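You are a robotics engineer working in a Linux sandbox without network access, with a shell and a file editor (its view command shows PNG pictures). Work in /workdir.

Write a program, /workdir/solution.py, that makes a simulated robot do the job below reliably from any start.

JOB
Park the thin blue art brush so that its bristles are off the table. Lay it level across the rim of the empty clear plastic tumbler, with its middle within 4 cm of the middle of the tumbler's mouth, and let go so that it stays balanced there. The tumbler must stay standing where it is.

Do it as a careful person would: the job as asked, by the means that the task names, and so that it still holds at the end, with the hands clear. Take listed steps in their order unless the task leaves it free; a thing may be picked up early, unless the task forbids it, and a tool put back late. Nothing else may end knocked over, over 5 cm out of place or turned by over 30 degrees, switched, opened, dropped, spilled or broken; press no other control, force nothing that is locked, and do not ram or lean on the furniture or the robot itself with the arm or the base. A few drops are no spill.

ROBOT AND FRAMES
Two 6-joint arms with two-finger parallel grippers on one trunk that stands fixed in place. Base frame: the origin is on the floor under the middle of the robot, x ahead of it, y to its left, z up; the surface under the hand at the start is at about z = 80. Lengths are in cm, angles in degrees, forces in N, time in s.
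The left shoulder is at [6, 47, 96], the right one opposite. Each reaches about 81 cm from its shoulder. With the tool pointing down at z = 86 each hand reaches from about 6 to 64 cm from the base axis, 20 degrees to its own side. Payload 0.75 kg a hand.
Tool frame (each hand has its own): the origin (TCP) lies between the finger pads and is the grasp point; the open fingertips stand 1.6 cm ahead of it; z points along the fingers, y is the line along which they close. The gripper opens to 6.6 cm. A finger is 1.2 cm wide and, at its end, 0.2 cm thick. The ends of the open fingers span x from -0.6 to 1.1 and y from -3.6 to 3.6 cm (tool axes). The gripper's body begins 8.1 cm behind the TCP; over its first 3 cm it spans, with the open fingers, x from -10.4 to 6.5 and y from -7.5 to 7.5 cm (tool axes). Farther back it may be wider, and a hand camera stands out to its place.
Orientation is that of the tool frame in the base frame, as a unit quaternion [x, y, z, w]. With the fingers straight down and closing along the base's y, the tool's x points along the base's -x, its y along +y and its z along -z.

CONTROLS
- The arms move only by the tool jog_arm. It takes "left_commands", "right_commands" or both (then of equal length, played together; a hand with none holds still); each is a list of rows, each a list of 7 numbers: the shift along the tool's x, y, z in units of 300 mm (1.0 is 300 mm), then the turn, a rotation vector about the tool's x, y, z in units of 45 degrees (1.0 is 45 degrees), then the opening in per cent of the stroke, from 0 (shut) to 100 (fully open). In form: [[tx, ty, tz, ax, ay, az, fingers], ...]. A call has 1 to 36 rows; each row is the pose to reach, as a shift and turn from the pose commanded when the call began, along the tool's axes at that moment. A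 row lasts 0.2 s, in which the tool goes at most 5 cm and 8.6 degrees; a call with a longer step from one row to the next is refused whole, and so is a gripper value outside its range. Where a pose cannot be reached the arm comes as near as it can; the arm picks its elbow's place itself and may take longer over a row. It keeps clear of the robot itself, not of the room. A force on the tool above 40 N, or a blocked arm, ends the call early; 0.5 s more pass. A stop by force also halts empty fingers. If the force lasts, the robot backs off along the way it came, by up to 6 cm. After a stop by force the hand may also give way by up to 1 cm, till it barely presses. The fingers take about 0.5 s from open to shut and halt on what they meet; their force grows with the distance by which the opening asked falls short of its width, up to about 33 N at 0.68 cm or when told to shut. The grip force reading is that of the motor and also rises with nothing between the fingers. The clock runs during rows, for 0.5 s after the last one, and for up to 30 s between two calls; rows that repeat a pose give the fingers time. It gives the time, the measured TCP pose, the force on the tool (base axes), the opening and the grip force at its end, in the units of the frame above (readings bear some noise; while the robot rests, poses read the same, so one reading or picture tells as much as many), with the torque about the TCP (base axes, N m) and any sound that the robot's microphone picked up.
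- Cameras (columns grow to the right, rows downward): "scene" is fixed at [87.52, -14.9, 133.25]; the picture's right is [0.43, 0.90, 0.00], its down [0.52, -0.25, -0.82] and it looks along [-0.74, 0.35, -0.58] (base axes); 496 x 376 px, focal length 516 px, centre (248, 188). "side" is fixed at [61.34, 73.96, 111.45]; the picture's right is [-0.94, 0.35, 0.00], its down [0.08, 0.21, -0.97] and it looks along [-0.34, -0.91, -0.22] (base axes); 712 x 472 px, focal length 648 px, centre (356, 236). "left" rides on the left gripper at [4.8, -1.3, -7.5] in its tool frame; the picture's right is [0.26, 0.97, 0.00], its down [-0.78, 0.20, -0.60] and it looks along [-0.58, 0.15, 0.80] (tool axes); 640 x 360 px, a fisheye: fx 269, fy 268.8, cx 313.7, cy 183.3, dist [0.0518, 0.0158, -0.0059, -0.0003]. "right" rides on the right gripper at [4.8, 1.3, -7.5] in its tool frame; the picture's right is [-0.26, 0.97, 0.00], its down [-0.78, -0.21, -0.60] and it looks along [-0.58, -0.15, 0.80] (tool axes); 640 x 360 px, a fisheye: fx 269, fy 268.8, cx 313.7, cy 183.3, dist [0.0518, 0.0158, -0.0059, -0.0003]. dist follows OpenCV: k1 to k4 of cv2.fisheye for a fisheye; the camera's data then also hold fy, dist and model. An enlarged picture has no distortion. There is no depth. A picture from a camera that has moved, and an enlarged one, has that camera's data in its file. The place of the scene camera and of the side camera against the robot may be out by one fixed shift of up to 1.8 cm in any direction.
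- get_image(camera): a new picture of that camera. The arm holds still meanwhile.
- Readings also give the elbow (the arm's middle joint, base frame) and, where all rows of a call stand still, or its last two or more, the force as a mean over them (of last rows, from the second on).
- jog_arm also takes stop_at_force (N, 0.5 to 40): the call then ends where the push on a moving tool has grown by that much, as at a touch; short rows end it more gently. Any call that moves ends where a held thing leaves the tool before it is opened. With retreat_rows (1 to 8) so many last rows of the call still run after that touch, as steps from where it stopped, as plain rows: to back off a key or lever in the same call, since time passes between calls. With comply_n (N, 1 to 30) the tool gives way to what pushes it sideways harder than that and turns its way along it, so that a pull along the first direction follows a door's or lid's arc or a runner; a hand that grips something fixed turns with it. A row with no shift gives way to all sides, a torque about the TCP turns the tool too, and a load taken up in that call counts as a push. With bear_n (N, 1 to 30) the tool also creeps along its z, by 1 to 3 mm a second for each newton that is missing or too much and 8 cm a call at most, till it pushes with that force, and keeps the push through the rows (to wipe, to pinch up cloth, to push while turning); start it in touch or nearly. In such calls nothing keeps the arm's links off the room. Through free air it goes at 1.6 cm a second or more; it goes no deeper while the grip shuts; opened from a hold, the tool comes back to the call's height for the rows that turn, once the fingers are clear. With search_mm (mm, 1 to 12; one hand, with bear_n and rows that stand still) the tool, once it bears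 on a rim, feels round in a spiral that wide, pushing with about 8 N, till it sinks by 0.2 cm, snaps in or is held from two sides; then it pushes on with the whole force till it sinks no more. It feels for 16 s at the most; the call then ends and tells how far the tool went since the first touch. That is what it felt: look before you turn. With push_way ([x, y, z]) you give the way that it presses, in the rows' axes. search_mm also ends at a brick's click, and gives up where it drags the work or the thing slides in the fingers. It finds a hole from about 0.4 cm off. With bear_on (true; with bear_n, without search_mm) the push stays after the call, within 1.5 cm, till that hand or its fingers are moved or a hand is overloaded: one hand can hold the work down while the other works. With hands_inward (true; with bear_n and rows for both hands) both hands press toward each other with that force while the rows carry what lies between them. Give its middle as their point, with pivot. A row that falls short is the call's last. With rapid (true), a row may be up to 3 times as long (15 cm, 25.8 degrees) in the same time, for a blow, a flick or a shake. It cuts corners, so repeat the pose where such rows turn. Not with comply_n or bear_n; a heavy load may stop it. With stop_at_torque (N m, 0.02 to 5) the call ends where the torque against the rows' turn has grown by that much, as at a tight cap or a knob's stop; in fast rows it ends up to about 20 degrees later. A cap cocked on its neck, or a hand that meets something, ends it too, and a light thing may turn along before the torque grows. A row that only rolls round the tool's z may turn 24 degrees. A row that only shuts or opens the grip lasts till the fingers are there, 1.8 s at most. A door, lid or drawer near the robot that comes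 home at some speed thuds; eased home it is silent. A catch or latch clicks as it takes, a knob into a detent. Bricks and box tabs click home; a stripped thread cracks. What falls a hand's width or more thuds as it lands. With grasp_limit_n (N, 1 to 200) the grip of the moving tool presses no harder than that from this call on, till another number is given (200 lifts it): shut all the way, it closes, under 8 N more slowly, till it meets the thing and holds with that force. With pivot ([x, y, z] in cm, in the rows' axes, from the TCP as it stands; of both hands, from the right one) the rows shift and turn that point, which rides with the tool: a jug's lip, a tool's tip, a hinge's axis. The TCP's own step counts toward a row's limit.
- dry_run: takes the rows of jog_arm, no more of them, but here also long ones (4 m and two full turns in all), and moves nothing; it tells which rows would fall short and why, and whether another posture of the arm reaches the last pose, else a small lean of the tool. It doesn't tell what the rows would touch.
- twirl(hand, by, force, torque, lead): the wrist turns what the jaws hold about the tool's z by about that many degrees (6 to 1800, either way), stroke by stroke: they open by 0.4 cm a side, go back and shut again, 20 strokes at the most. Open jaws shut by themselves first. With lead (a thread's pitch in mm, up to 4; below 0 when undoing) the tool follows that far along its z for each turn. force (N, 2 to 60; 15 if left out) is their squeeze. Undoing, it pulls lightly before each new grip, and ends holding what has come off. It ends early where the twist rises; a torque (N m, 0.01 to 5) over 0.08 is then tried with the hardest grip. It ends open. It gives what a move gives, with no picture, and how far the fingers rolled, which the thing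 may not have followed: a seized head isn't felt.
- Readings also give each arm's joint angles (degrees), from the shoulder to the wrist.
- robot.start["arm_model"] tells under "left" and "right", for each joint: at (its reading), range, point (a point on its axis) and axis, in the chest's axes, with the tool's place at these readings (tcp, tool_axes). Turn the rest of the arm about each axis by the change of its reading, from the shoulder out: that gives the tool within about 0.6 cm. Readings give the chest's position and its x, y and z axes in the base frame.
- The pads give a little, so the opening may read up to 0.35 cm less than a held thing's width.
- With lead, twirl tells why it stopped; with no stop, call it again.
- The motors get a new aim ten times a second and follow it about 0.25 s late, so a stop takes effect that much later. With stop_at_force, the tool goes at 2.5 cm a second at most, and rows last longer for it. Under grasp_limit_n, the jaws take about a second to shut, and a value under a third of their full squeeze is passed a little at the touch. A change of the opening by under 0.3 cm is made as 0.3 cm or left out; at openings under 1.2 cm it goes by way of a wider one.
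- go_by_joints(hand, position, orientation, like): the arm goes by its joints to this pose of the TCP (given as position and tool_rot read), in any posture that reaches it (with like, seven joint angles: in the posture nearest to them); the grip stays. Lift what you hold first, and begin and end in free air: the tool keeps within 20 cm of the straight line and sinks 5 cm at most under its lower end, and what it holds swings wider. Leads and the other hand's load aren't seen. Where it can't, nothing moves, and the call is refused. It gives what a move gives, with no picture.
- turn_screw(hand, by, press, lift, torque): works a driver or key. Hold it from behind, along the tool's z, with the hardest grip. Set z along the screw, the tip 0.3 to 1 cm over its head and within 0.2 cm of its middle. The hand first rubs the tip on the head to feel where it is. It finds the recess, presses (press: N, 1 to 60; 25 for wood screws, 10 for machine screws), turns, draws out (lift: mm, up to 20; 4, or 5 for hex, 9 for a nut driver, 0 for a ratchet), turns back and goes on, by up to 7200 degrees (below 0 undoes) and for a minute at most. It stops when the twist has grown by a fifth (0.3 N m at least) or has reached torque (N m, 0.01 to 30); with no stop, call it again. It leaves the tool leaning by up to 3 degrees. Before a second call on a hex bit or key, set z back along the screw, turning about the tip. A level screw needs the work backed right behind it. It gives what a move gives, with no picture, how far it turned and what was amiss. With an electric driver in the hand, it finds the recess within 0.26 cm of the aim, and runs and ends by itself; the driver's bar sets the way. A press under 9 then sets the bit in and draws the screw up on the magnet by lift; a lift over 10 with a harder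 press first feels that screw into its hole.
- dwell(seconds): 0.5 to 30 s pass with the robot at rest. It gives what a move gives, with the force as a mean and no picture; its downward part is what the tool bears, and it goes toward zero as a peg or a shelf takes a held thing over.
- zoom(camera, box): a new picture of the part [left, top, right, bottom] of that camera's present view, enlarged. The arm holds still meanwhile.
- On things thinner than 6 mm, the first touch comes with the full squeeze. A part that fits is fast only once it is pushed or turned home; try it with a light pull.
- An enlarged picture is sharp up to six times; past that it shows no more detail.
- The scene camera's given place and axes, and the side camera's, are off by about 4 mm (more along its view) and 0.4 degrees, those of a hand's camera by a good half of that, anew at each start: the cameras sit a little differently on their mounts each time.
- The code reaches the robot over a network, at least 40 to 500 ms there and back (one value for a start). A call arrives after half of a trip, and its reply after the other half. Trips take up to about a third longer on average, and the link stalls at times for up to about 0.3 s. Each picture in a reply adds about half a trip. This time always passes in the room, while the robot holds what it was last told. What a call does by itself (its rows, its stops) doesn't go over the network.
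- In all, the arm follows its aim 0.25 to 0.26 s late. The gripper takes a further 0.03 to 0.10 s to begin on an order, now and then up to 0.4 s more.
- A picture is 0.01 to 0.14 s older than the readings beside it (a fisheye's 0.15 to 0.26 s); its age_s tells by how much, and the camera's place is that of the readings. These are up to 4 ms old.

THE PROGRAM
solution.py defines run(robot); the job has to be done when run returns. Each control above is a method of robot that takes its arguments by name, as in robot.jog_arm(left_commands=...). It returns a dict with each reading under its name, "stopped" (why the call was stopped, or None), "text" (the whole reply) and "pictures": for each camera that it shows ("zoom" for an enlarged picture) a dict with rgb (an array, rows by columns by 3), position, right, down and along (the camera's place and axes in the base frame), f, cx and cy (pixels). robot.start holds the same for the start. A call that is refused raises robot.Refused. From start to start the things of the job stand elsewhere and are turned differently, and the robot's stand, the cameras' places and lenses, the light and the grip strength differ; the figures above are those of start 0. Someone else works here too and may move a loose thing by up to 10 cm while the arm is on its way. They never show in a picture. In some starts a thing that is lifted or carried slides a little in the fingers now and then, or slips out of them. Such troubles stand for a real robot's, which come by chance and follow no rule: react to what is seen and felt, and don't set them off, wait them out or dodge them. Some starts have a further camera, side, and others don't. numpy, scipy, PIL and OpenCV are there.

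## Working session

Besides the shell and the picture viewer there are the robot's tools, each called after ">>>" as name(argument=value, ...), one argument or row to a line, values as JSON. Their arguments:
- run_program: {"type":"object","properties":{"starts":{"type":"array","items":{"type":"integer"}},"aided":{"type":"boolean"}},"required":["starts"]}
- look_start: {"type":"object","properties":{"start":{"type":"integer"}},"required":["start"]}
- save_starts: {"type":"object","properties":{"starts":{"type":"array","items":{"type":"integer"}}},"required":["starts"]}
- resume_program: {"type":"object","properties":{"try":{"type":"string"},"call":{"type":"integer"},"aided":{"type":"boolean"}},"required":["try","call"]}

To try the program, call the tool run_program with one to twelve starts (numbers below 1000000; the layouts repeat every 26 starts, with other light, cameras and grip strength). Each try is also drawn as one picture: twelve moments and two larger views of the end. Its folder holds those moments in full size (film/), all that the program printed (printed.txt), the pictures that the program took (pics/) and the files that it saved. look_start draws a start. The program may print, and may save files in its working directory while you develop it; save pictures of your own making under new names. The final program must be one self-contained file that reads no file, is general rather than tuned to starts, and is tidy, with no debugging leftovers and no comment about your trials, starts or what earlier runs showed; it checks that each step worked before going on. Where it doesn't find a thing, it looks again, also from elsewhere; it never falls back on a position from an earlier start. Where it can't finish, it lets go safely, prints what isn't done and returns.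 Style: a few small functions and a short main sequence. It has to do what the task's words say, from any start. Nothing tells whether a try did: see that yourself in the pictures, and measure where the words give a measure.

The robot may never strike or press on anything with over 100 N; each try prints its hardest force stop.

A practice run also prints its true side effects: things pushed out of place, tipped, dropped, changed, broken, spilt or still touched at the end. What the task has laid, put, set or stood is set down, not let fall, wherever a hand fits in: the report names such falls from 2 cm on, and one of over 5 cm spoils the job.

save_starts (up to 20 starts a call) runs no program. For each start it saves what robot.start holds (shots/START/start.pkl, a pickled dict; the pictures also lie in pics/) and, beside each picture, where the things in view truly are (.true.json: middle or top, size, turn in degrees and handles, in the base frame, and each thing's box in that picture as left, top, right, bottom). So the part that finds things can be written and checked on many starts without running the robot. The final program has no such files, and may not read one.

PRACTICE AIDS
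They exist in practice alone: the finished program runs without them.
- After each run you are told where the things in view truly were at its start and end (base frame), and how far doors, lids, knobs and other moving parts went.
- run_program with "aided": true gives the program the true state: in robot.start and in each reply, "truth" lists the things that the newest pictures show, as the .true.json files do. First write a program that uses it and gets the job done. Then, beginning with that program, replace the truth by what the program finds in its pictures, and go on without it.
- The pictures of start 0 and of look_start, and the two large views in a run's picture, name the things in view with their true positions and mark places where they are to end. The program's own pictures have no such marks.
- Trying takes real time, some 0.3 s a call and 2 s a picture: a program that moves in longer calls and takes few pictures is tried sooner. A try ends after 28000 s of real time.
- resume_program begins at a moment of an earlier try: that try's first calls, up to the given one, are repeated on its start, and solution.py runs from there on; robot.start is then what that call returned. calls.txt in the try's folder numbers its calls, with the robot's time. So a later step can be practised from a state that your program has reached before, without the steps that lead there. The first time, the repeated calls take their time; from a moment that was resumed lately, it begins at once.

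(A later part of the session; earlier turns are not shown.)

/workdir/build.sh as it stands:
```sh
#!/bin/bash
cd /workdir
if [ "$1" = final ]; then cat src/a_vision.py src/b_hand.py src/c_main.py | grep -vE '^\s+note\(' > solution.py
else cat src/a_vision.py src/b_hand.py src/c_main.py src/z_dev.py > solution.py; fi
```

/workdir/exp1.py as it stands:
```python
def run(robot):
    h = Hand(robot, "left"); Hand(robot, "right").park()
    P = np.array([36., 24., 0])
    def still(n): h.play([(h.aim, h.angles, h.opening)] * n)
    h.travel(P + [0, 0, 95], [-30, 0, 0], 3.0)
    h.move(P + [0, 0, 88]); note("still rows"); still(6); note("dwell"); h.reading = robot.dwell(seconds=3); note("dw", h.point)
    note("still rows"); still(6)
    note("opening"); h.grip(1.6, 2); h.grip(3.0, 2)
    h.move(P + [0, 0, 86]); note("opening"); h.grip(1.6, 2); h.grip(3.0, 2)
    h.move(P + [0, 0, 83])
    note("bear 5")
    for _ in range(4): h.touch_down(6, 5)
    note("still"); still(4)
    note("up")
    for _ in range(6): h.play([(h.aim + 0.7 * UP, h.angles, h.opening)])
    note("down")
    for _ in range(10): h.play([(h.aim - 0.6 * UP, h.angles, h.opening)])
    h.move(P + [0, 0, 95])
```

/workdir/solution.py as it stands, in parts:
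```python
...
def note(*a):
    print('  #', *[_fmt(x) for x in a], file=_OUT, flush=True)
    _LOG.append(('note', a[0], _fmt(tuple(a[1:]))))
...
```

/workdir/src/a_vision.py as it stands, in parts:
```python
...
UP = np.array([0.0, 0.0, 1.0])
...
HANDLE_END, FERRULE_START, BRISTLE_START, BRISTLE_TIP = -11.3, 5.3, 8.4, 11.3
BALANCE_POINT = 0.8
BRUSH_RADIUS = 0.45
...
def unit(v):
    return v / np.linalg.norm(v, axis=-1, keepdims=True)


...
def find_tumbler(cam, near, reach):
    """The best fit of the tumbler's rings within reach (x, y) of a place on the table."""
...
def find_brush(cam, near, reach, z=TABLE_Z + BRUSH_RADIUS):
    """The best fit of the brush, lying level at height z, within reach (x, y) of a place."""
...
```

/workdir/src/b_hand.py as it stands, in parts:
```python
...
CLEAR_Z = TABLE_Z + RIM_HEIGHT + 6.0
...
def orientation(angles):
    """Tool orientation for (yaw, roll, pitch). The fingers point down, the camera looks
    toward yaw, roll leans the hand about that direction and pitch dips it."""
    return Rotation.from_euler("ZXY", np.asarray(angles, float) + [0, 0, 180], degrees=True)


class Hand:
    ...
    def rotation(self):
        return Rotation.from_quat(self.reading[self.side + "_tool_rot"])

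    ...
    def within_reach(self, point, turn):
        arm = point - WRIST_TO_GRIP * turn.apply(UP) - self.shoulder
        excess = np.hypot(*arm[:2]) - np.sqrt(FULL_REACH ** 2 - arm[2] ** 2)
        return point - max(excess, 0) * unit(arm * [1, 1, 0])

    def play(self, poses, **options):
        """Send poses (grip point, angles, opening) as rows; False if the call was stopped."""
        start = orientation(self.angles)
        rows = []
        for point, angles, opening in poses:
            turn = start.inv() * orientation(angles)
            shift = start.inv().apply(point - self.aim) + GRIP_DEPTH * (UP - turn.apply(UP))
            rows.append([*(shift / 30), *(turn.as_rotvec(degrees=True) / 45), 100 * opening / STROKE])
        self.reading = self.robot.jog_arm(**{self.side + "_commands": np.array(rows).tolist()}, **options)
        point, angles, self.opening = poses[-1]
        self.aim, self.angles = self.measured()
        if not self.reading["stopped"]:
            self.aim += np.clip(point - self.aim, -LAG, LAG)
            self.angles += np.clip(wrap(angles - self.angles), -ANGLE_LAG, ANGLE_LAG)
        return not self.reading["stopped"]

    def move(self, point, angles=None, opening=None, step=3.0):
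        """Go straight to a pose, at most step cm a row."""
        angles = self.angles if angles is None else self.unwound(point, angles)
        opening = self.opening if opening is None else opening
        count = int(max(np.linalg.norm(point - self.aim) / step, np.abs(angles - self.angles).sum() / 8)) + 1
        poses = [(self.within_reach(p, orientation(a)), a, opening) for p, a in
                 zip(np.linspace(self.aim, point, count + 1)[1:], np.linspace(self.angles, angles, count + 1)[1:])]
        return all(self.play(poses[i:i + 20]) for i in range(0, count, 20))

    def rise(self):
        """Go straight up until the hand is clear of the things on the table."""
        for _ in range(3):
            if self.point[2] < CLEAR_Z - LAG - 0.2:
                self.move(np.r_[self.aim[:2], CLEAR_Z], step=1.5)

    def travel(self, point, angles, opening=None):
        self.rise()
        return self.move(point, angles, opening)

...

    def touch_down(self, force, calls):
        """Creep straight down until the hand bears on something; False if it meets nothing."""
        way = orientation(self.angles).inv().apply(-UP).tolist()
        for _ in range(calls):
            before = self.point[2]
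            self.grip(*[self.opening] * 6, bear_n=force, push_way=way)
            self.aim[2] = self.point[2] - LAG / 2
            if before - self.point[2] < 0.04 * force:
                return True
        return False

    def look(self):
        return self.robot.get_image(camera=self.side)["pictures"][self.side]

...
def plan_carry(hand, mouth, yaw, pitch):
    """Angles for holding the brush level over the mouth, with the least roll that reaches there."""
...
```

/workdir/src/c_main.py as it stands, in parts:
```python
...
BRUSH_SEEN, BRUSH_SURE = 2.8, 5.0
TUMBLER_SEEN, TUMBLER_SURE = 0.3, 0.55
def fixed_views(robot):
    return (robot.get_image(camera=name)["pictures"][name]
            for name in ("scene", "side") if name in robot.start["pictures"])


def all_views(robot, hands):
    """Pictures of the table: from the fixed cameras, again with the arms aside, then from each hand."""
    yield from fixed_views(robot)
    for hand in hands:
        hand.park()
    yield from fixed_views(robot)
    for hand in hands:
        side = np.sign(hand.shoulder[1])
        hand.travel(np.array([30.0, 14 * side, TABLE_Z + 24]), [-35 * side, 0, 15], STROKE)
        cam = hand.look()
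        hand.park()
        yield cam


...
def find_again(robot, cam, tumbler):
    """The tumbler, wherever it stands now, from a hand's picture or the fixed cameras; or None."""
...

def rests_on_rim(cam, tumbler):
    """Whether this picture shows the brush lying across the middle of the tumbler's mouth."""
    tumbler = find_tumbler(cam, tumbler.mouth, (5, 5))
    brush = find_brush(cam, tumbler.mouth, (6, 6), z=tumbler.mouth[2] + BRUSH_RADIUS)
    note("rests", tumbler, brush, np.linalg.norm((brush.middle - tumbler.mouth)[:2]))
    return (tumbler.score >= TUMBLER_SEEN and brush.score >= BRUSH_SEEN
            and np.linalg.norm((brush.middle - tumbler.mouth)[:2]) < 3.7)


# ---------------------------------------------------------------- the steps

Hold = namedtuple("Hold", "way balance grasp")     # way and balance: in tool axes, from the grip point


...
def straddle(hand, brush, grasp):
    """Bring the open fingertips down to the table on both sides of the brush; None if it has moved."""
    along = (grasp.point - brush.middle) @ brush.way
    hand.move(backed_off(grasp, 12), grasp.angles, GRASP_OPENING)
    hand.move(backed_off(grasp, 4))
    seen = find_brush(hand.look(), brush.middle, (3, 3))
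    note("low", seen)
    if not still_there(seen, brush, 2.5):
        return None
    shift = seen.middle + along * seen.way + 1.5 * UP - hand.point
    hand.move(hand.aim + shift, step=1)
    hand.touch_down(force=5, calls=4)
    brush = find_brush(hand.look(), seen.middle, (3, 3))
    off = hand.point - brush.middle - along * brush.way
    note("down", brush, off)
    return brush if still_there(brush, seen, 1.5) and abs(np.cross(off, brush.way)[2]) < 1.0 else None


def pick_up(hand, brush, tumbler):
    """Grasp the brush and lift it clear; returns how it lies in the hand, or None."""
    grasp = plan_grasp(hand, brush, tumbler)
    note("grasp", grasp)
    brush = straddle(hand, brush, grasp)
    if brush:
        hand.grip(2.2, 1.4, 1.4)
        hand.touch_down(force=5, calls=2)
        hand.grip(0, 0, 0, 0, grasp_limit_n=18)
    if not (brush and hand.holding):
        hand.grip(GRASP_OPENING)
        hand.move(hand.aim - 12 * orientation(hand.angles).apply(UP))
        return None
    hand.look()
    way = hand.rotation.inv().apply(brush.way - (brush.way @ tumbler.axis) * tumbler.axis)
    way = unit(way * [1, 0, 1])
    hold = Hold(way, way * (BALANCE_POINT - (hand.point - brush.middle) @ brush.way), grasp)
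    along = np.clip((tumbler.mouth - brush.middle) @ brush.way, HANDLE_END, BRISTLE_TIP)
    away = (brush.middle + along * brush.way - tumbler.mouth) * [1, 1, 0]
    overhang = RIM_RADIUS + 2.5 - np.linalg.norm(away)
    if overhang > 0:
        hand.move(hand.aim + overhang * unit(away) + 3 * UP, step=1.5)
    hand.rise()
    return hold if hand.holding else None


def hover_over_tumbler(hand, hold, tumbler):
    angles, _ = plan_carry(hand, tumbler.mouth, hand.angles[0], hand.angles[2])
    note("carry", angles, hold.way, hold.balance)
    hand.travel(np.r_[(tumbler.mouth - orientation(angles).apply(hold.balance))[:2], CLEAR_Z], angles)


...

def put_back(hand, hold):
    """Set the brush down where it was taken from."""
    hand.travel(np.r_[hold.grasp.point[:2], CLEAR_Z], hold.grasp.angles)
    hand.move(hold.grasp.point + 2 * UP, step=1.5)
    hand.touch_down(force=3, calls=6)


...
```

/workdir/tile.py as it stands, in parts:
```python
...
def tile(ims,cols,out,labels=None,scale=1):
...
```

>>> run_program(
  starts=[1,3,6,8,9,17,19,22],
  aided=true,
)

```text
start 1: the program ran to its end; ended at 104 s after 41 calls; force stops 0; side effects: none; picture: runs/009_start1/film.png
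truly, at the start (base frame, cm): art brush middle [39.6, -12.9, 80.5], turned -153.0 degrees; plastic tumbler middle [47.5, 0.6, 83.6], turned -25.0 degrees; pink-tipped cup-g stirring stick middle [65.8, -1.1, 85.4], turned -12.0 degrees; orange-tipped cup-a stirring stick middle [67.5, -31.1, 85.6], turned -108.0 degrees; paint cup middle [67.1, 5.3, 83.7], turned -90.0 degrees; orange-tipped cup-g stirring stick middle [68.4, 12.2, 85.6], turned 99.0 degrees; paint cup middle [68.1, 13.9, 83.7], turned -90.0 degrees; pink-tipped cup-l stirring stick middle [68.2, -22.5, 85.6], turned -93.0 degrees; paint cup middle [67.0, -32.7, 83.7], turned -90.0 degrees; paint cup middle [68.1, -24.2, 83.7], turned -90.0 degrees; paint cup middle [67.3, -1.4, 83.7], turned -90.0 degrees; pink-tipped cup-p stirring stick middle [69.0, 22.8, 85.6], turned 132.0 degrees; yellow-tipped cup-a stirring stick middle [68.5, -39.8, 85.6], turned -114.0 degrees; paint cup middle [67.8, 24.0, 83.7], turned -90.0 degrees; orange-tipped cup-l stirring stick middle [66.6, -7.9, 85.4], turned -9.0 degrees; paint cup middle [68.2, -15.0, 83.7], turned -90.0 degrees
truly, at the end (base frame, cm): art brush middle [48.3, 0.5, 87.6], turned 139.0 degrees; plastic tumbler middle [47.0, 0.3, 83.6], turned -23.0 degrees
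Done: the brush lies across the tumbler's rim.

start 3: the program ran to its end; ended at 78 s after 34 calls; force stops 0; side effects: none; picture: runs/009_start3/film.png
truly, at the start (base frame, cm): art brush middle [34.8, -8.7, 80.5], turned 82.0 degrees; plastic tumbler middle [47.3, -7.7, 83.6], turned -162.0 degrees; pink-tipped cup-g stirring stick middle [65.8, -1.1, 85.4], turned -12.0 degrees; paint cup middle [67.1, 5.3, 83.7], turned -90.0 degrees; orange-tipped cup-g stirring stick middle [68.4, 12.2, 85.6], turned 99.0 degrees; pink-tipped cup-l stirring stick middle [68.2, -22.5, 85.6], turned -93.0 degrees; paint cup middle [68.1, 13.9, 83.7], turned -90.0 degrees; orange-tipped cup-a stirring stick middle [67.5, -31.1, 85.6], turned -108.0 degrees; orange-tipped cup-l stirring stick middle [66.6, -7.9, 85.4], turned -9.0 degrees; paint cup middle [68.1, -24.2, 83.7], turned -90.0 degrees; paint cup middle [67.3, -1.4, 83.7], turned -90.0 degrees; paint cup middle [68.2, -15.0, 83.7], turned -90.0 degrees; yellow-tipped cup-l stirring stick middle [69.4, -14.2, 85.4], turned -147.0 degrees; paint cup middle [67.0, -32.7, 83.7], turned -90.0 degrees; pink-tipped cup-p stirring stick middle [69.0, 22.8, 85.6], turned 132.0 degrees; paint cup middle [67.8, 24.0, 83.7], turned -90.0 degrees
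truly, at the end (base frame, cm): art brush middle [48.0, -7.2, 87.6], turned 95.0 degrees; plastic tumbler middle [47.2, -7.9, 83.6], turned -162.0 degrees
Done: the brush lies across the tumbler's rim.

start 6: the program ran to its end; ended at 68 s after 36 calls; force stops 0; side effects: none; picture: runs/009_start6/film.png
truly, at the start (base frame, cm): art brush middle [34.5, 5.7, 80.5], turned 55.0 degrees; plastic tumbler middle [52.4, 5.8, 83.6], turned 6.0 degrees; orange-tipped cup-l stirring stick middle [71.6, -2.9, 85.4], turned -9.0 degrees; orange-tipped cup-g stirring stick middle [73.4, 17.2, 85.6], turned 99.0 degrees; paint cup middle [73.1, 18.9, 83.7], turned -90.0 degrees; pink-tipped cup-p stirring stick middle [74.0, 27.8, 85.6], turned 132.0 degrees; paint cup middle [72.8, 29.0, 83.7], turned -90.0 degrees; pink-tipped cup-g stirring stick middle [70.8, 3.9, 85.4], turned -12.0 degrees; paint cup middle [72.1, 10.3, 83.7], turned -90.0 degrees; paint cup middle [73.2, -10.0, 83.7], turned -90.0 degrees; pink-tipped cup-l stirring stick middle [73.2, -17.5, 85.6], turned -93.0 degrees; paint cup middle [73.1, -3.2, 83.7], turned -90.0 degrees; yellow-tipped cup-l stirring stick middle [74.4, -9.2, 85.4], turned -147.0 degrees; paint cup middle [73.1, -19.2, 83.7], turned -90.0 degrees; yellow-tipped cup-p stirring stick middle [74.4, 34.9, 85.4], turned 36.0 degrees; paint cup middle [72.3, 3.6, 83.7], turned -90.0 degrees
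truly, at the end (base frame, cm): art brush middle [52.5, 5.0, 87.7], turned 45.0 degrees; plastic tumbler middle [52.3, 6.2, 83.6], turned 6.0 degrees
Done: the brush lies across the tumbler's rim.

start 8: the program ran to its end; ended at 74 s after 35 calls; force stops 0; side effects: none; picture: runs/009_start8/film.png
truly, at the start (base frame, cm): art brush middle [42.4, 0.5, 80.5], turned 119.0 degrees; plastic tumbler middle [54.0, 5.0, 83.6], turned -90.0 degrees; orange-tipped cup-g stirring stick middle [73.4, 17.3, 85.6], turned 99.0 degrees; paint cup middle [73.1, 18.9, 83.7], turned -90.0 degrees; paint cup middle [72.1, 10.3, 83.7], turned -90.0 degrees; pink-tipped cup-g stirring stick middle [70.8, 3.9, 85.4], turned -12.0 degrees; pink-tipped cup-p stirring stick middle [74.0, 27.8, 85.6], turned 132.0 degrees; paint cup middle [72.8, 29.1, 83.7], turned -90.0 degrees; paint cup middle [72.3, 3.6, 83.7], turned -90.0 degrees; yellow-tipped cup-p stirring stick middle [74.4, 34.9, 85.4], turned 36.0 degrees; orange-tipped cup-l stirring stick middle [71.6, -2.9, 85.4], turned -9.0 degrees; paint cup middle [75.6, 35.8, 83.7], turned -90.0 degrees
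truly, at the end (base frame, cm): art brush middle [54.0, 4.1, 87.7], turned 68.0 degrees; plastic tumbler middle [53.8, 5.1, 83.6], turned -90.0 degrees
Done: the brush lies across the tumbler's rim.

start 9: the program ran to its end; ended at 79 s after 37 calls; force stops 0; side effects: none; picture: runs/009_start9/film.png
truly, at the start (base frame, cm): art brush middle [43.4, -14.3, 80.5], turned -176.0 degrees; plastic tumbler middle [53.6, -1.8, 83.6], turned 165.0 degrees; orange-tipped cup-l stirring stick middle [71.6, -12.9, 85.4], turned -9.0 degrees; orange-tipped cup-g stirring stick middle [73.4, 7.2, 85.6], turned 99.0 degrees; paint cup middle [73.1, 8.9, 83.7], turned -90.0 degrees; paint cup middle [72.1, 0.3, 83.7], turned -90.0 degrees; pink-tipped cup-g stirring stick middle [70.8, -6.1, 85.4], turned -12.0 degrees; pink-tipped cup-l stirring stick middle [73.2, -27.5, 85.6], turned -93.0 degrees; paint cup middle [72.8, 19.0, 83.7], turned -90.0 degrees; paint cup middle [73.2, -20.0, 83.7], turned -90.0 degrees; pink-tipped cup-p stirring stick middle [74.0, 17.8, 85.6], turned 132.0 degrees; yellow-tipped cup-l stirring stick middle [74.4, -19.2, 85.4], turned -147.0 degrees; paint cup middle [73.1, -13.2, 83.7], turned -90.0 degrees; paint cup middle [73.1, -29.2, 83.7], turned -90.0 degrees; paint cup middle [72.3, -6.4, 83.7], turned -90.0 degrees; orange-tipped cup-a stirring stick middle [72.5, -36.1, 85.6], turned -108.0 degrees
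truly, at the end (base frame, cm): art brush middle [54.6, -1.8, 87.7], turned 131.0 degrees; plastic tumbler middle [53.0, -2.0, 83.6], turned 165.0 degrees
Done: the brush lies across the tumbler's rim.

start 17: the program ran to its end; ended at 88 s after 40 calls; force stops 0; side effects: none; picture: runs/009_start17/film.png
truly, at the start (base frame, cm): art brush middle [42.4, 5.5, 80.5], turned 174.0 degrees; plastic tumbler middle [45.6, -10.7, 83.6], turned -175.0 degrees; orange-tipped cup-l stirring stick middle [66.6, -12.9, 85.4], turned -9.0 degrees; pink-tipped cup-g stirring stick middle [65.8, -6.1, 85.4], turned -12.0 degrees; paint cup middle [67.8, 19.0, 83.7], turned -90.0 degrees; pink-tipped cup-p stirring stick middle [69.0, 17.8, 85.6], turned 132.0 degrees; orange-tipped cup-g stirring stick middle [68.4, 7.2, 85.6], turned 99.0 degrees; paint cup middle [68.1, 8.9, 83.7], turned -90.0 degrees; paint cup middle [68.1, -13.1, 83.7], turned -90.0 degrees; paint cup middle [67.3, -6.4, 83.7], turned -90.0 degrees; paint cup middle [68.2, -20.0, 83.7], turned -90.0 degrees; yellow-tipped cup-l stirring stick middle [69.4, -19.2, 85.4], turned -147.0 degrees; yellow-tipped cup-p stirring stick middle [69.4, 24.9, 85.4], turned 36.0 degrees; pink-tipped cup-l stirring stick middle [68.2, -27.5, 85.6], turned -93.0 degrees; paint cup middle [67.1, 0.3, 83.7], turned -90.0 degrees; paint cup middle [68.1, -29.2, 83.7], turned -90.0 degrees
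truly, at the end (base frame, cm): art brush middle [46.7, -11.4, 87.7], turned 141.0 degrees; plastic tumbler middle [45.6, -10.7, 83.6], turned -175.0 degrees
Done: the brush lies across the tumbler's rim.

start 19: the program ran to its end; ended at 74 s after 36 calls; force stops 0; side effects: none; picture: runs/009_start19/film.png
truly, at the start (base frame, cm): art brush middle [44.4, -12.9, 80.5], turned 19.0 degrees; plastic tumbler middle [44.3, 7.6, 83.6], turned 92.0 degrees; orange-tipped cup-g stirring stick middle [68.4, 12.3, 85.6], turned 99.0 degrees; pink-tipped cup-g stirring stick middle [65.8, -1.1, 85.4], turned -12.0 degrees; paint cup middle [67.1, 5.3, 83.7], turned -90.0 degrees; paint cup middle [68.1, 13.9, 83.7], turned -90.0 degrees; pink-tipped cup-p stirring stick middle [69.0, 22.8, 85.6], turned 132.0 degrees; paint cup middle [67.8, 24.1, 83.7], turned -90.0 degrees; paint cup middle [67.3, -1.4, 83.7], turned -90.0 degrees; yellow-tipped cup-p stirring stick middle [69.4, 29.9, 85.4], turned 36.0 degrees; orange-tipped cup-l stirring stick middle [66.6, -7.9, 85.4], turned -9.0 degrees
truly, at the end (base frame, cm): art brush middle [44.3, 8.5, 87.7], turned -44.0 degrees; plastic tumbler middle [43.9, 7.1, 83.6], turned 92.0 degrees
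Done: the brush lies across the tumbler's rim.

start 22: the program ran to its end; ended at 69 s after 36 calls; force stops 0; side effects: none; picture: runs/009_start22/film.png
truly, at the start (base frame, cm): art brush middle [36.7, 10.2, 80.5], turned 116.0 degrees; plastic tumbler middle [49.3, -2.1, 83.6], turned -1.0 degrees; pink-tipped cup-g stirring stick middle [65.8, -1.1, 85.4], turned -12.0 degrees; orange-tipped cup-l stirring stick middle [66.6, -7.9, 85.4], turned -9.0 degrees; paint cup middle [67.3, -1.4, 83.7], turned -90.0 degrees
truly, at the end (base frame, cm): art brush middle [48.8, -4.3, 87.7], turned 55.0 degrees; plastic tumbler middle [49.2, -1.7, 83.6], turned -2.0 degrees
Done: the brush lies across the tumbler's rim.
```

```bash
cd /workdir && python3 rep.py 009
```

```text
009_start1 off 1.3 z 87.6 Tmove 0.6 t103 surv 1 high 1 grasp 1 carry 1 lay 5 rests 2 G 0 0 C -18 0 Tmin 0.66 | Done: the brush lies across th
009_start3 off 1.1 z 87.6 Tmove 0.2 t78 surv 1 high 1 grasp 1 carry 1 lay 4 rests 2 G 0 0 C -8 -0 Tmin 0.62 | Done: the brush lies across th
009_start6 off 1.2 z 87.7 Tmove 0.4 t67 surv 1 high 1 grasp 1 carry 1 lay 5 rests 2 G 0 0 C -16 0 Tmin 0.51 | Done: the brush lies across th
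009_start8 off 1.0 z 87.7 Tmove 0.2 t74 surv 1 high 1 grasp 1 carry 1 lay 5 rests 2 G 0 5 C -21 5 Tmin 0.51 | Done: the brush lies across th
009_start9 off 1.6 z 87.7 Tmove 0.6 t79 surv 1 high 1 grasp 1 carry 1 lay 4 rests 2 G 0 0 C -26 -0 Tmin 0.56 | Done: the brush lies across th
009_start17 off 1.3 z 87.7 Tmove 0.0 t87 surv 1 high 1 grasp 1 carry 1 lay 5 rests 2 G -10 10 C 0 10 Tmin 0.60 | Done: the brush lies across th
009_start19 off 1.5 z 87.7 Tmove 0.6 t74 surv 1 high 1 grasp 1 carry 1 lay 5 rests 2 G 0 0 C 28 0 Tmin 0.70 | Done: the brush lies across th
009_start22 off 2.6 z 87.7 Tmove 0.4 t69 surv 1 high 1 grasp 1 carry 1 lay 4 rests 2 G 0 0 C -24 -0 Tmin 0.42 | Done: the brush lies across th
```

```bash
cd /workdir && sed -n '/carry/,$p' runs/009_start22/out.txt | cut -c1-190; sed -n '/carry/,$p' runs/009_start9/out.txt | cut -c1-190 | head -28; ls runs/009_start9/pics | tr '\n' ' '
```

```text
  # carry [56.67 -24.00 -0.00] [-1.00 0.00 -0.01] [-0.98 0.00 -0.01]
l t41.7 n11 [47.46, -1.44, 94.67] gap 0.72 F[-17.1, 21.0, -4.4] j7 109.8   
  img left art [47.0, -3.1, 94.0] y56.0 z[93.1, 95.0] pla [49.3, -2.1, 83.6] y-1.0 z[80.0, 87.3]
  # lay ([49.54 -1.52 87.01] [0.03 -0.01 1.00] 0.63) 5.80 [-1.79 1.01 0.07] 1.08
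l t43.8 n4 [49.21, -2.49, 91.46] gap 0.72 F[-19.8, 22.9, -2.8] j7 109.0   
  img left art [48.7, -4.1, 90.8] y56.0 z[89.8, 91.8] pla [49.3, -2.1, 83.6] y-1.0 z[80.0, 87.3]
  # lay ([49.69 -1.65 86.94] [0.03 -0.01 1.00] 0.67) 2.73 [-0.08 0.02 0.00] 1.35
l t46.1 n4 [49.33, -2.56, 89.77] gap 0.72 F[5.4, -8.1, 5.2] j7 108.1   
  img left art [48.8, -4.2, 89.0] y55.0 z[88.3, 89.8] pla [49.3, -2.1, 83.6] y-1.0 z[80.0, 87.3]
  # lay ([49.56 -1.50 86.82] [0.04 -0.01 1.00] 0.56) 1.15 [0.22 -0.21 -0.01] 0.10
l t48.3 n6 [49.36, -2.55, 88.4] gap 0.72 F[4.7, -5.8, 6.1] j7 108.4 bear  
l t50.1 n6 [49.48, -2.68, 88.05] gap 0.72 F[2.4, -3.7, 3.6] j7 108.6 bear  
l t51.9 n6 [49.5, -2.71, 88.01] gap 0.7 F[1.3, -2.2, 8.8] j7 108.6 bear  
  img left art [48.9, -4.3, 87.5] y54.0 z[86.7, 88.4] pla [49.3, -1.8, 83.6] y-2.0 z[79.9, 87.2]
  # lay ([49.68 -1.24 86.99] [0.03 -0.02 1.00] 0.42) -0.76 [0.35 -0.64 -0.02] -0.48
l t55.0 n9 [49.34, -2.57, 87.48] gap 3.61 F[5.6, -8.8, 5.1] j7 108.7   
  img left art [48.8, -4.3, 87.7] y55.0 z[86.8, 88.6] pla [49.2, -1.7, 83.6] y-2.0 z[80.0, 87.3]
l t56.8 n5 [49.0, -2.04, 91.8] gap 3.61 F[8.6, -10.0, -4.7] j7 107.4   
l t57.6 n1 [48.97, -2.0, 92.62] gap 3.61 F[-1.1, 1.4, -8.1] j7 107.2   
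l t59.0 n4 [44.84, 2.81, 99.9] gap 6.59 F[15.5, -19.4, 5.3] j7 102.8   
  img left art [48.8, -4.3, 87.7] y55.0 z[86.8, 88.6] pla [49.2, -1.7, 83.6] y-2.0 z[80.0, 87.3]
  # rests ([48.93 -0.66 87.05] [0.04 -0.01 1.00] 0.86) ([48.51 -3.25 87.50] [0.57 0.82 0.00] 5.11) 2.63
l t68.6 n15 [24.13, 39.81, 106.1] gap 6.59 F[8.7, -5.5, 5.0] j7 21.1   
  img scene art [48.8, -4.3, 87.7] y55.0 z[86.8, 88.6] pla [49.2, -1.7, 83.6] y-2.0 z[80.0, 87.3]
  # rests ([48.51 -0.51 86.77] [0.00 0.00 1.00] 0.81) ([48.05 -3.26 87.22] [0.59 0.81 0.00] 10.11) 2.80
  # carry [138.53 -25.50 -0.00] [-1.00 0.00 -0.01] [-0.35 0.00 -0.00]
r t47.0 n10 [52.96, -3.2, 94.51] gap 0.71 F[-23.0, -21.8, -4.6] j7 -97.4   
  img right art [53.4, -2.8, 94.0] y134.0 z[92.6, 95.3] pla [53.6, -1.8, 83.6] y165.0 z[80.0, 87.3]
  # lay ([54.14 -2.16 86.71] [-0.03 0.06 1.00] 0.66) 5.99 [-1.22 -1.24 0.03] 4.74
r t49.5 n4 [54.55, -1.87, 91.23] gap 0.71 F[-27.7, -25.9, -4.1] j7 -97.3   
  img right art [54.9, -1.5, 90.5] y133.0 z[89.3, 91.8] pla [53.6, -1.8, 83.6] y165.0 z[80.0, 87.3]
  # lay ([54.06 -2.23 86.66] [-0.03 0.06 1.00] 0.56) 2.80 [0.32 0.34 -0.01] 4.48
r t51.9 n4 [54.25, -2.22, 87.9] gap 0.71 F[26.7, 25.1, 2.1] j7 -93.5   
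  img right art [54.5, -1.9, 87.4] y131.0 z[86.6, 88.2] pla [53.2, -1.9, 83.5] y165.0 z[79.9, 87.1]
  # lay ([53.54 -2.19 86.58] [-0.03 0.05 1.00] 0.57) -0.49 [0.45 0.18 0.00] 0.17
r t54.7 n6 [54.31, -2.16, 87.77] gap 0.71 F[15.0, 13.5, 3.7] j7 -93.5 bear  
r t56.7 n6 [54.43, -2.04, 87.65] gap 0.71 F[21.7, 19.9, 8.8] j7 -93.4 bear  
r t58.7 n6 [54.44, -2.02, 87.65] gap 0.71 F[18.2, 16.9, 7.5] j7 -93.4 bear  
  img right art [54.7, -1.7, 87.3] y131.0 z[86.5, 88.1] pla [53.0, -2.0, 83.4] y165.0 z[79.8, 87.1]
  # lay ([53.41 -2.32 86.46] [-0.03 0.05 1.00] 0.56) -0.61 [0.76 0.52 -0.00] -0.57
r t62.5 n9 [54.21, -2.22, 87.21] gap 3.61 F[-12.5, -12.5, -1.1] j7 -92.7   
  img right art [54.6, -1.8, 87.7] y131.0 z[86.9, 88.4] pla [53.0, -2.0, 83.6] y165.0 z[80.0, 87.3]
r t64.9 n6 [54.15, -2.22, 93.16] gap 3.61 F[-11.7, -11.0, -8.4] j7 -93.4   
r t66.5 n4 [48.47, -6.24, 98.84] gap 6.59 F[21.1, 19.4, 5.4] j7 -91.8   
  img right art [54.6, -1.8, 87.7] y131.0 z[86.9, 88.4] pla [53.0, -2.0, 83.6] y165.0 z[80.0, 87.3]
  # rests ([53.24 -2.47 86.48] [-0.02 0.06 1.00] 0.89) ([54.92 -2.48 86.93] [-0.74 0.67 0.00] 7.02) 1.68
r t77.4 n20 [26.55, -36.74, 105.31] gap 6.59 F[11.1, 7.2, 5.6] j7 15.1   
r t78.7 n2 [24.17, -40.03, 105.74] gap 6.59 F[10.5, 4.0, 6.6] j7 20.4   
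  img scene art [54.6, -1.8, 87.7] y131.0 z[86.9, 88.4] pla [53.0, -2.0, 83.6] y165.0 z[80.0, 87.3]
  # rests ([52.67 -2.27 87.34] [0.00 0.00 1.00] 0.88) ([54.28 -2.00 87.79] [-0.67 0.74 0.00] 8.18) 1.63
000_left.json 000_left.png 000_right.json 000_right.png 000_scene.json 000_scene.png 000_side.json 000_side.png 001_scene.json 001_scene.png 007_right.json 007_right.png 008_scene.json 008_scene.png 009_side.json 009_side.png 012_right.json 012_right.png 017_right.json 017_right.png 022_right.json 022_right.png 026_right.json 026_right.png 029_right.json 029_right.png 031_right.json 031_right.png 036_right.json 036_right.png 039_right.json 039_right.png 042_right.json 042_right.png 046_scene.json 046_scene.png 
```

```bash
cd /workdir && cat > t_held.py <<'EOF'
import sys,glob,cv2; from data import *; from tile import tile
ims=[];lab=[]
for d in sorted(glob.glob(f'runs/{sys.argv[1]}_start*')):
    L=pickle.load(open(d+'/log.pkl','rb'))
    for i,(n,k,r) in enumerate(L):
        if n=='note' and k=='lay':
            p=L[i-1][2]['pictures']; cam=list(p.values())[0]
            ims.append(cam['rgb'][20:360,170:490,::-1]); lab.append(d[9:]+' '+list(p)[0]); break
tile(ims,4,'v/held.png',lab)
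EOF
python3 t_held.py 009
```

```text
(no output)
```

View /workdir/v/held.png

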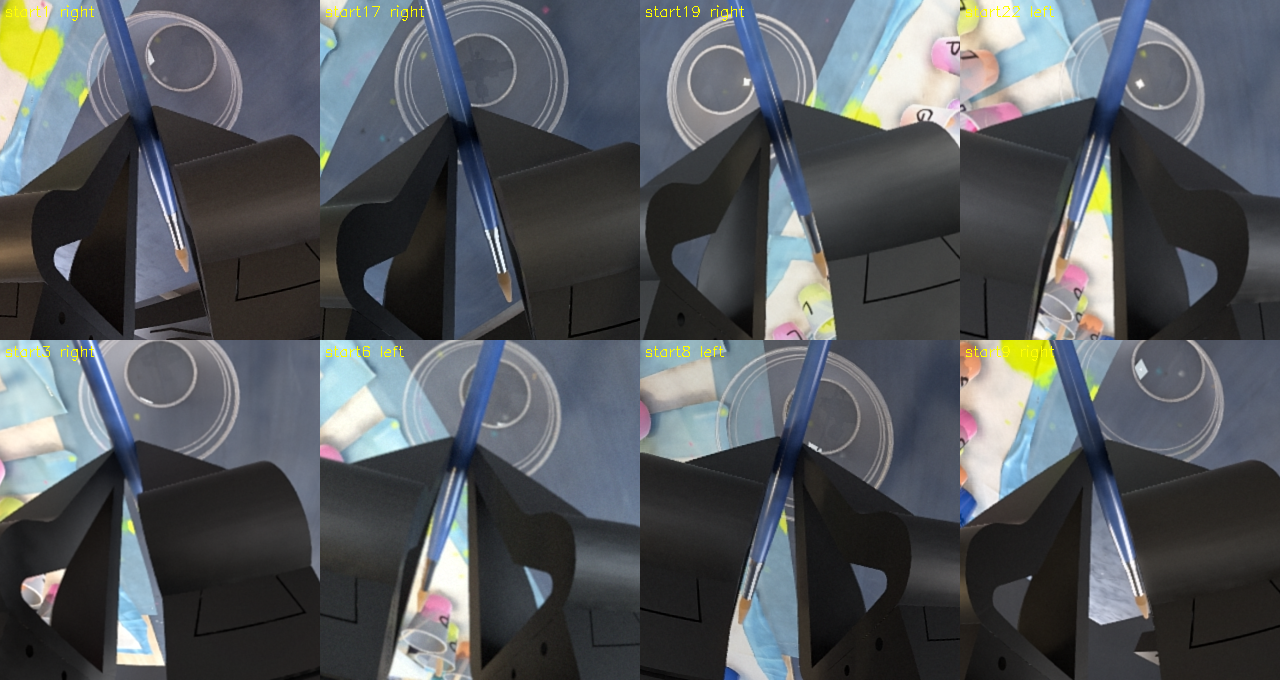

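```bash
cd /workdir && for s in 19 1 6; do sed -n '/carry/,/rests/p' runs/009_start$s/out.txt | cut -c1-150 | tail -17; echo; done
```

```text
  img right art [44.4, 8.6, 88.9] y-44.0 z[88.2, 89.6] pla [44.3, 7.6, 83.6] y92.0 z[80.0, 87.3]
  # lay ([44.03 7.93 86.86] [-0.07 0.03 1.00] 0.79) 1.32 [0.42 0.19 0.02] -1.24
r t47.4 n6 [44.43, 8.12, 88.9] gap 0.73 F[2.8, 3.6, 4.8] j7 98.7 bear  
r t49.3 n6 [44.5, 8.18, 88.39] gap 0.73 F[-2.3, -4.6, 6.8] j7 99.0 bear  
r t51.2 n6 [44.52, 8.17, 88.28] gap 0.73 F[-6.2, -9.1, 6.7] j7 99.0 bear  
r t53.1 n6 [44.52, 8.17, 88.06] gap 0.73 F[-1.3, -1.4, 1.4] j7 99.0 bear  
  img right art [44.4, 8.5, 87.4] y-44.0 z[86.8, 88.0] pla [44.0, 7.2, 83.5] y92.0 z[79.9, 87.1]
  # lay ([43.64 7.61 86.71] [-0.06 0.03 1.00] 0.70) -0.44 [0.78 0.62 0.03] -0.90
r t56.0 n6 [44.55, 8.22, 88.18] gap 0.73 F[0.7, 0.7, 2.5] j7 99.1 bear  
  img right art [44.4, 8.6, 87.5] y-44.0 z[86.9, 88.1] pla [43.9, 7.2, 83.6] y92.0 z[79.9, 87.2]
  # lay ([43.62 7.63 86.84] [-0.05 0.04 1.00] 0.70) -0.44 [0.82 0.65 0.02] -0.85
r t59.7 n9 [44.44, 8.06, 87.65] gap 3.64 F[-0.1, -2.6, 3.4] j7 98.9   
  img right art [44.3, 8.5, 87.7] y-44.0 z[87.0, 88.4] pla [43.9, 7.1, 83.6] y92.0 z[80.0, 87.3]
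r t61.6 n5 [44.34, 7.93, 94.35] gap 3.64 F[-14.3, -21.9, -4.9] j7 97.6   
r t63.1 n4 [38.5, 2.45, 98.41] gap 6.61 F[11.6, 18.7, 2.8] j7 101.7   
  img right art [44.3, 8.5, 87.7] y-44.0 z[87.0, 88.4] pla [43.9, 7.1, 83.6] y92.0 z[80.0, 87.3]
  # rests ([43.67 7.59 87.09] [-0.06 0.03 1.00] 0.84) ([44.27 8.72 87.54] [0.78 -0.63 -0.00] 7.15) 1.27

r t66.0 n6 [47.33, 1.04, 88.47] gap 0.76 F[18.3, 21.2, 6.5] j7 -89.4 bear  
r t68.2 n6 [47.39, 1.13, 88.36] gap 0.76 F[11.5, 13.9, 4.6] j7 -89.4 bear  
r t70.5 n6 [47.39, 1.12, 88.21] gap 0.72 F[-1.0, -2.4, 4.1] j7 -89.3 bear  
r t72.7 n6 [47.39, 1.15, 88.12] gap 0.72 F[1.2, 0.9, 3.7] j7 -89.3 bear  
  img right art [48.3, 0.5, 87.4] y138.0 z[86.6, 88.1] pla [47.1, 0.4, 83.5] y-23.0 z[79.8, 87.1]
  # lay ([46.77 0.77 86.90] [0.00 -0.03 1.00] 0.70) -0.64 [0.47 0.50 0.02] -0.85
r t76.3 n6 [47.47, 1.24, 88.0] gap 0.6 F[3.2, 4.5, 6.7] j7 -89.3 bear  
r t78.6 n6 [47.46, 1.22, 87.58] gap 0.56 F[12.2, 14.3, 6.9] j7 -89.3 bear  
r t80.8 n6 [47.44, 1.27, 87.52] gap 0.52 F[11.9, 13.5, 9.7] j7 -89.3 bear  
  img right art [48.3, 0.6, 87.2] y139.0 z[86.5, 87.8] pla [47.0, 0.3, 83.4] y-23.0 z[79.7, 87.1]
  # lay ([46.81 0.77 86.79] [0.01 -0.03 1.00] 0.70) -1.11 [0.48 0.60 0.01] -0.87
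r t85.7 n9 [47.5, 1.33, 87.66] gap 3.64 F[11.1, 12.3, 3.3] j7 -89.3   
  img right art [48.3, 0.5, 87.6] y139.0 z[87.0, 88.2] pla [47.0, 0.3, 83.6] y-23.0 z[80.0, 87.3]
r t88.8 n6 [47.26, 0.98, 94.58] gap 3.64 F[-20.8, -25.3, -6.6] j7 -89.3   
r t90.4 n3 [43.68, -2.95, 99.63] gap 6.6 F[18.2, 22.0, 6.6] j7 -89.7   
  img right art [48.3, 0.5, 87.6] y139.0 z[87.0, 88.2] pla [47.0, 0.3, 83.6] y-23.0 z[80.0, 87.3]
  # rests ([46.56 1.16 87.17] [0.01 -0.02 1.00] 0.88) ([47.53 1.30 87.62] [-0.74 0.67 0.00] 8.39) 0.98

  img left art [52.8, 5.3, 90.3] y46.0 z[89.6, 91.0] pla [52.4, 5.8, 83.6] y6.0 z[80.0, 87.3]
  # lay ([52.54 4.97 87.14] [-0.01 0.06 1.00] 0.66) 2.76 [0.16 0.17 -0.01] 2.22
l t46.9 n4 [52.41, 4.42, 90.39] gap 0.72 F[6.9, -6.9, 6.9] j7 89.8   
  img left art [52.8, 4.7, 88.8] y46.0 z[87.8, 89.8] pla [52.4, 5.8, 83.6] y6.0 z[80.0, 87.3]
  # lay ([52.51 5.08 86.96] [0.01 0.05 1.00] 0.51) 1.55 [0.14 -0.45 0.02] 0.81
l t48.7 n2 [52.22, 4.7, 88.58] gap 0.72 F[21.9, -20.9, 7.7] j7 88.7   
  img left art [52.5, 5.0, 87.4] y45.0 z[86.7, 88.1] pla [52.3, 6.1, 83.5] y6.0 z[79.8, 87.1]
  # lay ([52.41 5.46 86.94] [-0.01 0.06 1.00] 0.54) -0.26 [0.08 -0.47 0.03] -0.28
l t51.4 n6 [52.23, 4.65, 88.51] gap 0.72 F[21.6, -20.3, 8.3] j7 88.6 bear  
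  img left art [52.5, 4.9, 87.4] y45.0 z[86.7, 88.1] pla [52.3, 6.2, 83.5] y6.0 z[79.8, 87.1]
  # lay ([52.36 5.57 86.95] [-0.01 0.06 1.00] 0.54) -0.35 [0.15 -0.63 0.04] -0.77
l t54.5 n9 [52.17, 4.87, 88.1] gap 3.57 F[-1.3, 0.1, 0.0] j7 88.4   
  img left art [52.5, 5.0, 87.7] y45.0 z[87.0, 88.4] pla [52.3, 6.2, 83.6] y6.0 z[80.0, 87.3]
l t56.4 n5 [52.13, 4.91, 95.68] gap 3.57 F[-26.6, 23.1, -8.4] j7 89.0   
l t57.8 n3 [49.4, 9.02, 100.89] gap 6.57 F[20.8, -18.7, 6.8] j7 87.6   
  img left art [52.5, 5.0, 87.7] y45.0 z[87.0, 88.4] pla [52.3, 6.2, 83.6] y6.0 z[80.0, 87.3]
  # rests ([52.66 5.10 87.41] [0.00 0.05 1.00] 0.84) ([52.77 3.95 87.86] [0.69 0.73 0.00] 4.81) 1.15
```

```bash
cd /workdir && python3 - <<'EOF'
s=open('src/a_vision.py').read()
s=s.replace("BALANCE_POINT = 0.8","BALANCE_POINT = 0.6")
open('src/a_vision.py','w').write(s)

s=open('src/b_hand.py').read()
old=s[s.index('        self.reading = self.robot.jog_arm('):s.index('        point, angles, self.opening = poses[-1]')]
s=s.replace(old,'''        try:
            self.reading = self.robot.jog_arm(**{self.side + "_commands": np.array(rows).tolist()}, **options)
        except self.robot.Refused as refusal:
            print("A move was refused:", refusal)
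            return False
''')
old=s[s.index('        count = int(max('):s.index('    def rise(')]
s=s.replace(old,'''        for _ in range(4):
            count = int(max(np.linalg.norm(point - self.aim) / step, np.abs(angles - self.angles).sum() / 8)) + 1
            path = np.linspace([self.aim, self.angles], [point, angles], count + 1)[1:21]
            if not self.play([(self.within_reach(p, orientation(a)), a, opening) for p, a in path]):
                return False
            if count == len(path):
                return True
        return False

''')
s=s.replace('''    def touch_down(self, force, calls):
        """Creep straight down until the hand bears on something; False if it meets nothing."""
''','''    def touch_down(self):
        """Creep straight down until the hand bears lightly on the table; False if it meets nothing."""
''')
s=s.replace("for _ in range(calls):","for _ in range(4):").replace("bear_n=force","bear_n=5").replace("< 0.04 * force","< 0.2")
open('src/b_hand.py','w').write(s)

s=open('src/c_main.py').read()
old=s[s.index('def rests_on_rim('):s.index('# ---------------------------------------------------------------- the steps')]
s=s.replace(old,'''def offset_from_mouth(cam, tumbler, gap, least_score):
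    """Where a picture shows the middle of the brush, gap cm over the rim, from that of the mouth; or None."""
    tumbler = find_tumbler(cam, tumbler.mouth, (5, 5))
    brush = find_brush(cam, tumbler.mouth, (6, 6), z=tumbler.mouth[2] + BRUSH_RADIUS + gap)
    note("rests" if gap == 0 else "over", tumbler, brush, brush.middle - tumbler.mouth)
    if tumbler.score >= TUMBLER_SEEN and brush.score >= least_score:
        return (brush.middle - tumbler.mouth) * [1, 1, 0]
    return None


def rests_on_rim(cam, tumbler):
    offset = offset_from_mouth(cam, tumbler, 0, BRUSH_SEEN)
    return offset is not None and np.linalg.norm(offset) < 3.7


''')
s=s.replace('''Hold = namedtuple("Hold", "way balance grasp")     # way and balance: in tool axes, from the grip point
''','''# The held brush: its direction in tool axes, and how far along it the balance point is from the fingers.
Hold = namedtuple("Hold", "way balance grasp")
# The held brush against the rim: its height over it, its offset from the middle and its slope.
Sight = namedtuple("Sight", "tumbler gap aside slope")
''')
s=s.replace("hand.touch_down(force=5, calls=4)","hand.touch_down()").replace("hand.touch_down(force=5, calls=2)","hand.touch_down()").replace("hand.touch_down(force=3, calls=6)","hand.touch_down()")
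s=s.replace('''    hand.look()
    way = hand.rotation''','''    note("closed", len(hand.look()))
    way = hand.rotation''')
s=s.replace('''    way = unit(way * [1, 0, 1])
    hold = Hold(way, way * (BALANCE_POINT - (hand.point - brush.middle) @ brush.way), grasp)
''','''    hold = Hold(unit(way * [1, 0, 1]), BALANCE_POINT - (hand.point - brush.middle) @ brush.way, grasp)
''')
old=s[s.index('def hover_over_tumbler('):s.index('def put_back(')]
s=s.replace(old,'''def sight(hand, hold, tumbler):
    """How the held brush stands to the rim, by the hand's camera; None if either is lost."""
    tumbler = find_tumbler(hand.look(), tumbler.mouth, (4, 4))
    way = hand.rotation.apply(hold.way)
    off = hand.point + hold.balance * way - tumbler.mouth
    height = off @ tumbler.axis
    note("lay", tumbler, height - 0.75, off - height * tumbler.axis, np.degrees(way @ tumbler.axis))
    if hand.holding and tumbler.score >= TUMBLER_SEEN:
        return Sight(tumbler, height - 0.75, off - height * tumbler.axis, np.degrees(way @ tumbler.axis))
    return None


def line_up(hand, hold, tumbler):
    """Centre and level the brush a little above the rim; returns the last sight of it."""
    seen = sight(hand, hold, tumbler)
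    for _ in range(4):
        if not seen or (seen.gap < 4 and np.linalg.norm(seen.aside) < 0.7 and abs(seen.slope) < 2.5):
            break
        hand.move(hand.aim - seen.aside - (seen.gap - 3) * UP, hand.angles + [0, 0, seen.slope], step=1)
        seen = sight(hand, hold, seen.tumbler)
    return seen


def true_balance(robot, hand, hold, seen):
    """How far the balance point is from the fingers by the fixed cameras, as the brush may have slid."""
    for cam in fixed_views(robot):
        offset = offset_from_mouth(cam, seen.tumbler, seen.gap, BRUSH_SURE)
        if offset is not None:
            return hold.balance + (offset - seen.aside) @ hand.rotation.apply(hold.way) + BALANCE_POINT
    return hold.balance


def lower(hand, hold, seen):
    """Lower the brush straight down by sight; True once it is on the rim."""
    for _ in range(7):
        if not seen or np.linalg.norm(seen.aside) > 2:
            break
        if seen.gap < 0.25:
            return True
        hand.move(hand.aim - (seen.gap - (0.7 if seen.gap > 1.5 else 0.05)) * UP, step=0.4)
        seen = sight(hand, hold, seen.tumbler)
    return False


def lay_down(robot, hand, hold, tumbler):
    """Carry the brush over and lower it; returns the tumbler and whether the brush is on its rim."""
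    for _ in range(3):
        angles, _ = plan_carry(hand, tumbler.mouth, hand.angles[0], hand.angles[2])
        above = tumbler.mouth - hold.balance * orientation(angles).apply(hold.way)
        note("carry", angles, hold.way, hold.balance)
        hand.travel(np.r_[above[:2], CLEAR_Z], angles)
        seen = line_up(hand, hold, tumbler)
        if seen:
            tumbler, balance = seen.tumbler, true_balance(robot, hand, hold, seen)
            note("balance", balance, hold.balance)
            if abs(balance) > 4:
                break
            hold = hold._replace(balance=np.clip(balance, -2.2, 2.2))
            if lower(hand, hold, line_up(hand, hold, tumbler)):
                return tumbler, True
        hand.rise()
        if not hand.holding:
            break
        tumbler = find_again(robot, hand.look(), tumbler) or tumbler
    return tumbler, False


''')
s=s.replace('''    hand.look()
    hand.rise()
''','''    note("opened", len(hand.look()))
    hand.rise()
''')
open('src/c_main.py','w').write(s)
EOF
./build.sh; python3 -c "import ast;ast.parse(open('solution.py').read())"
```

```text
(no output)
```

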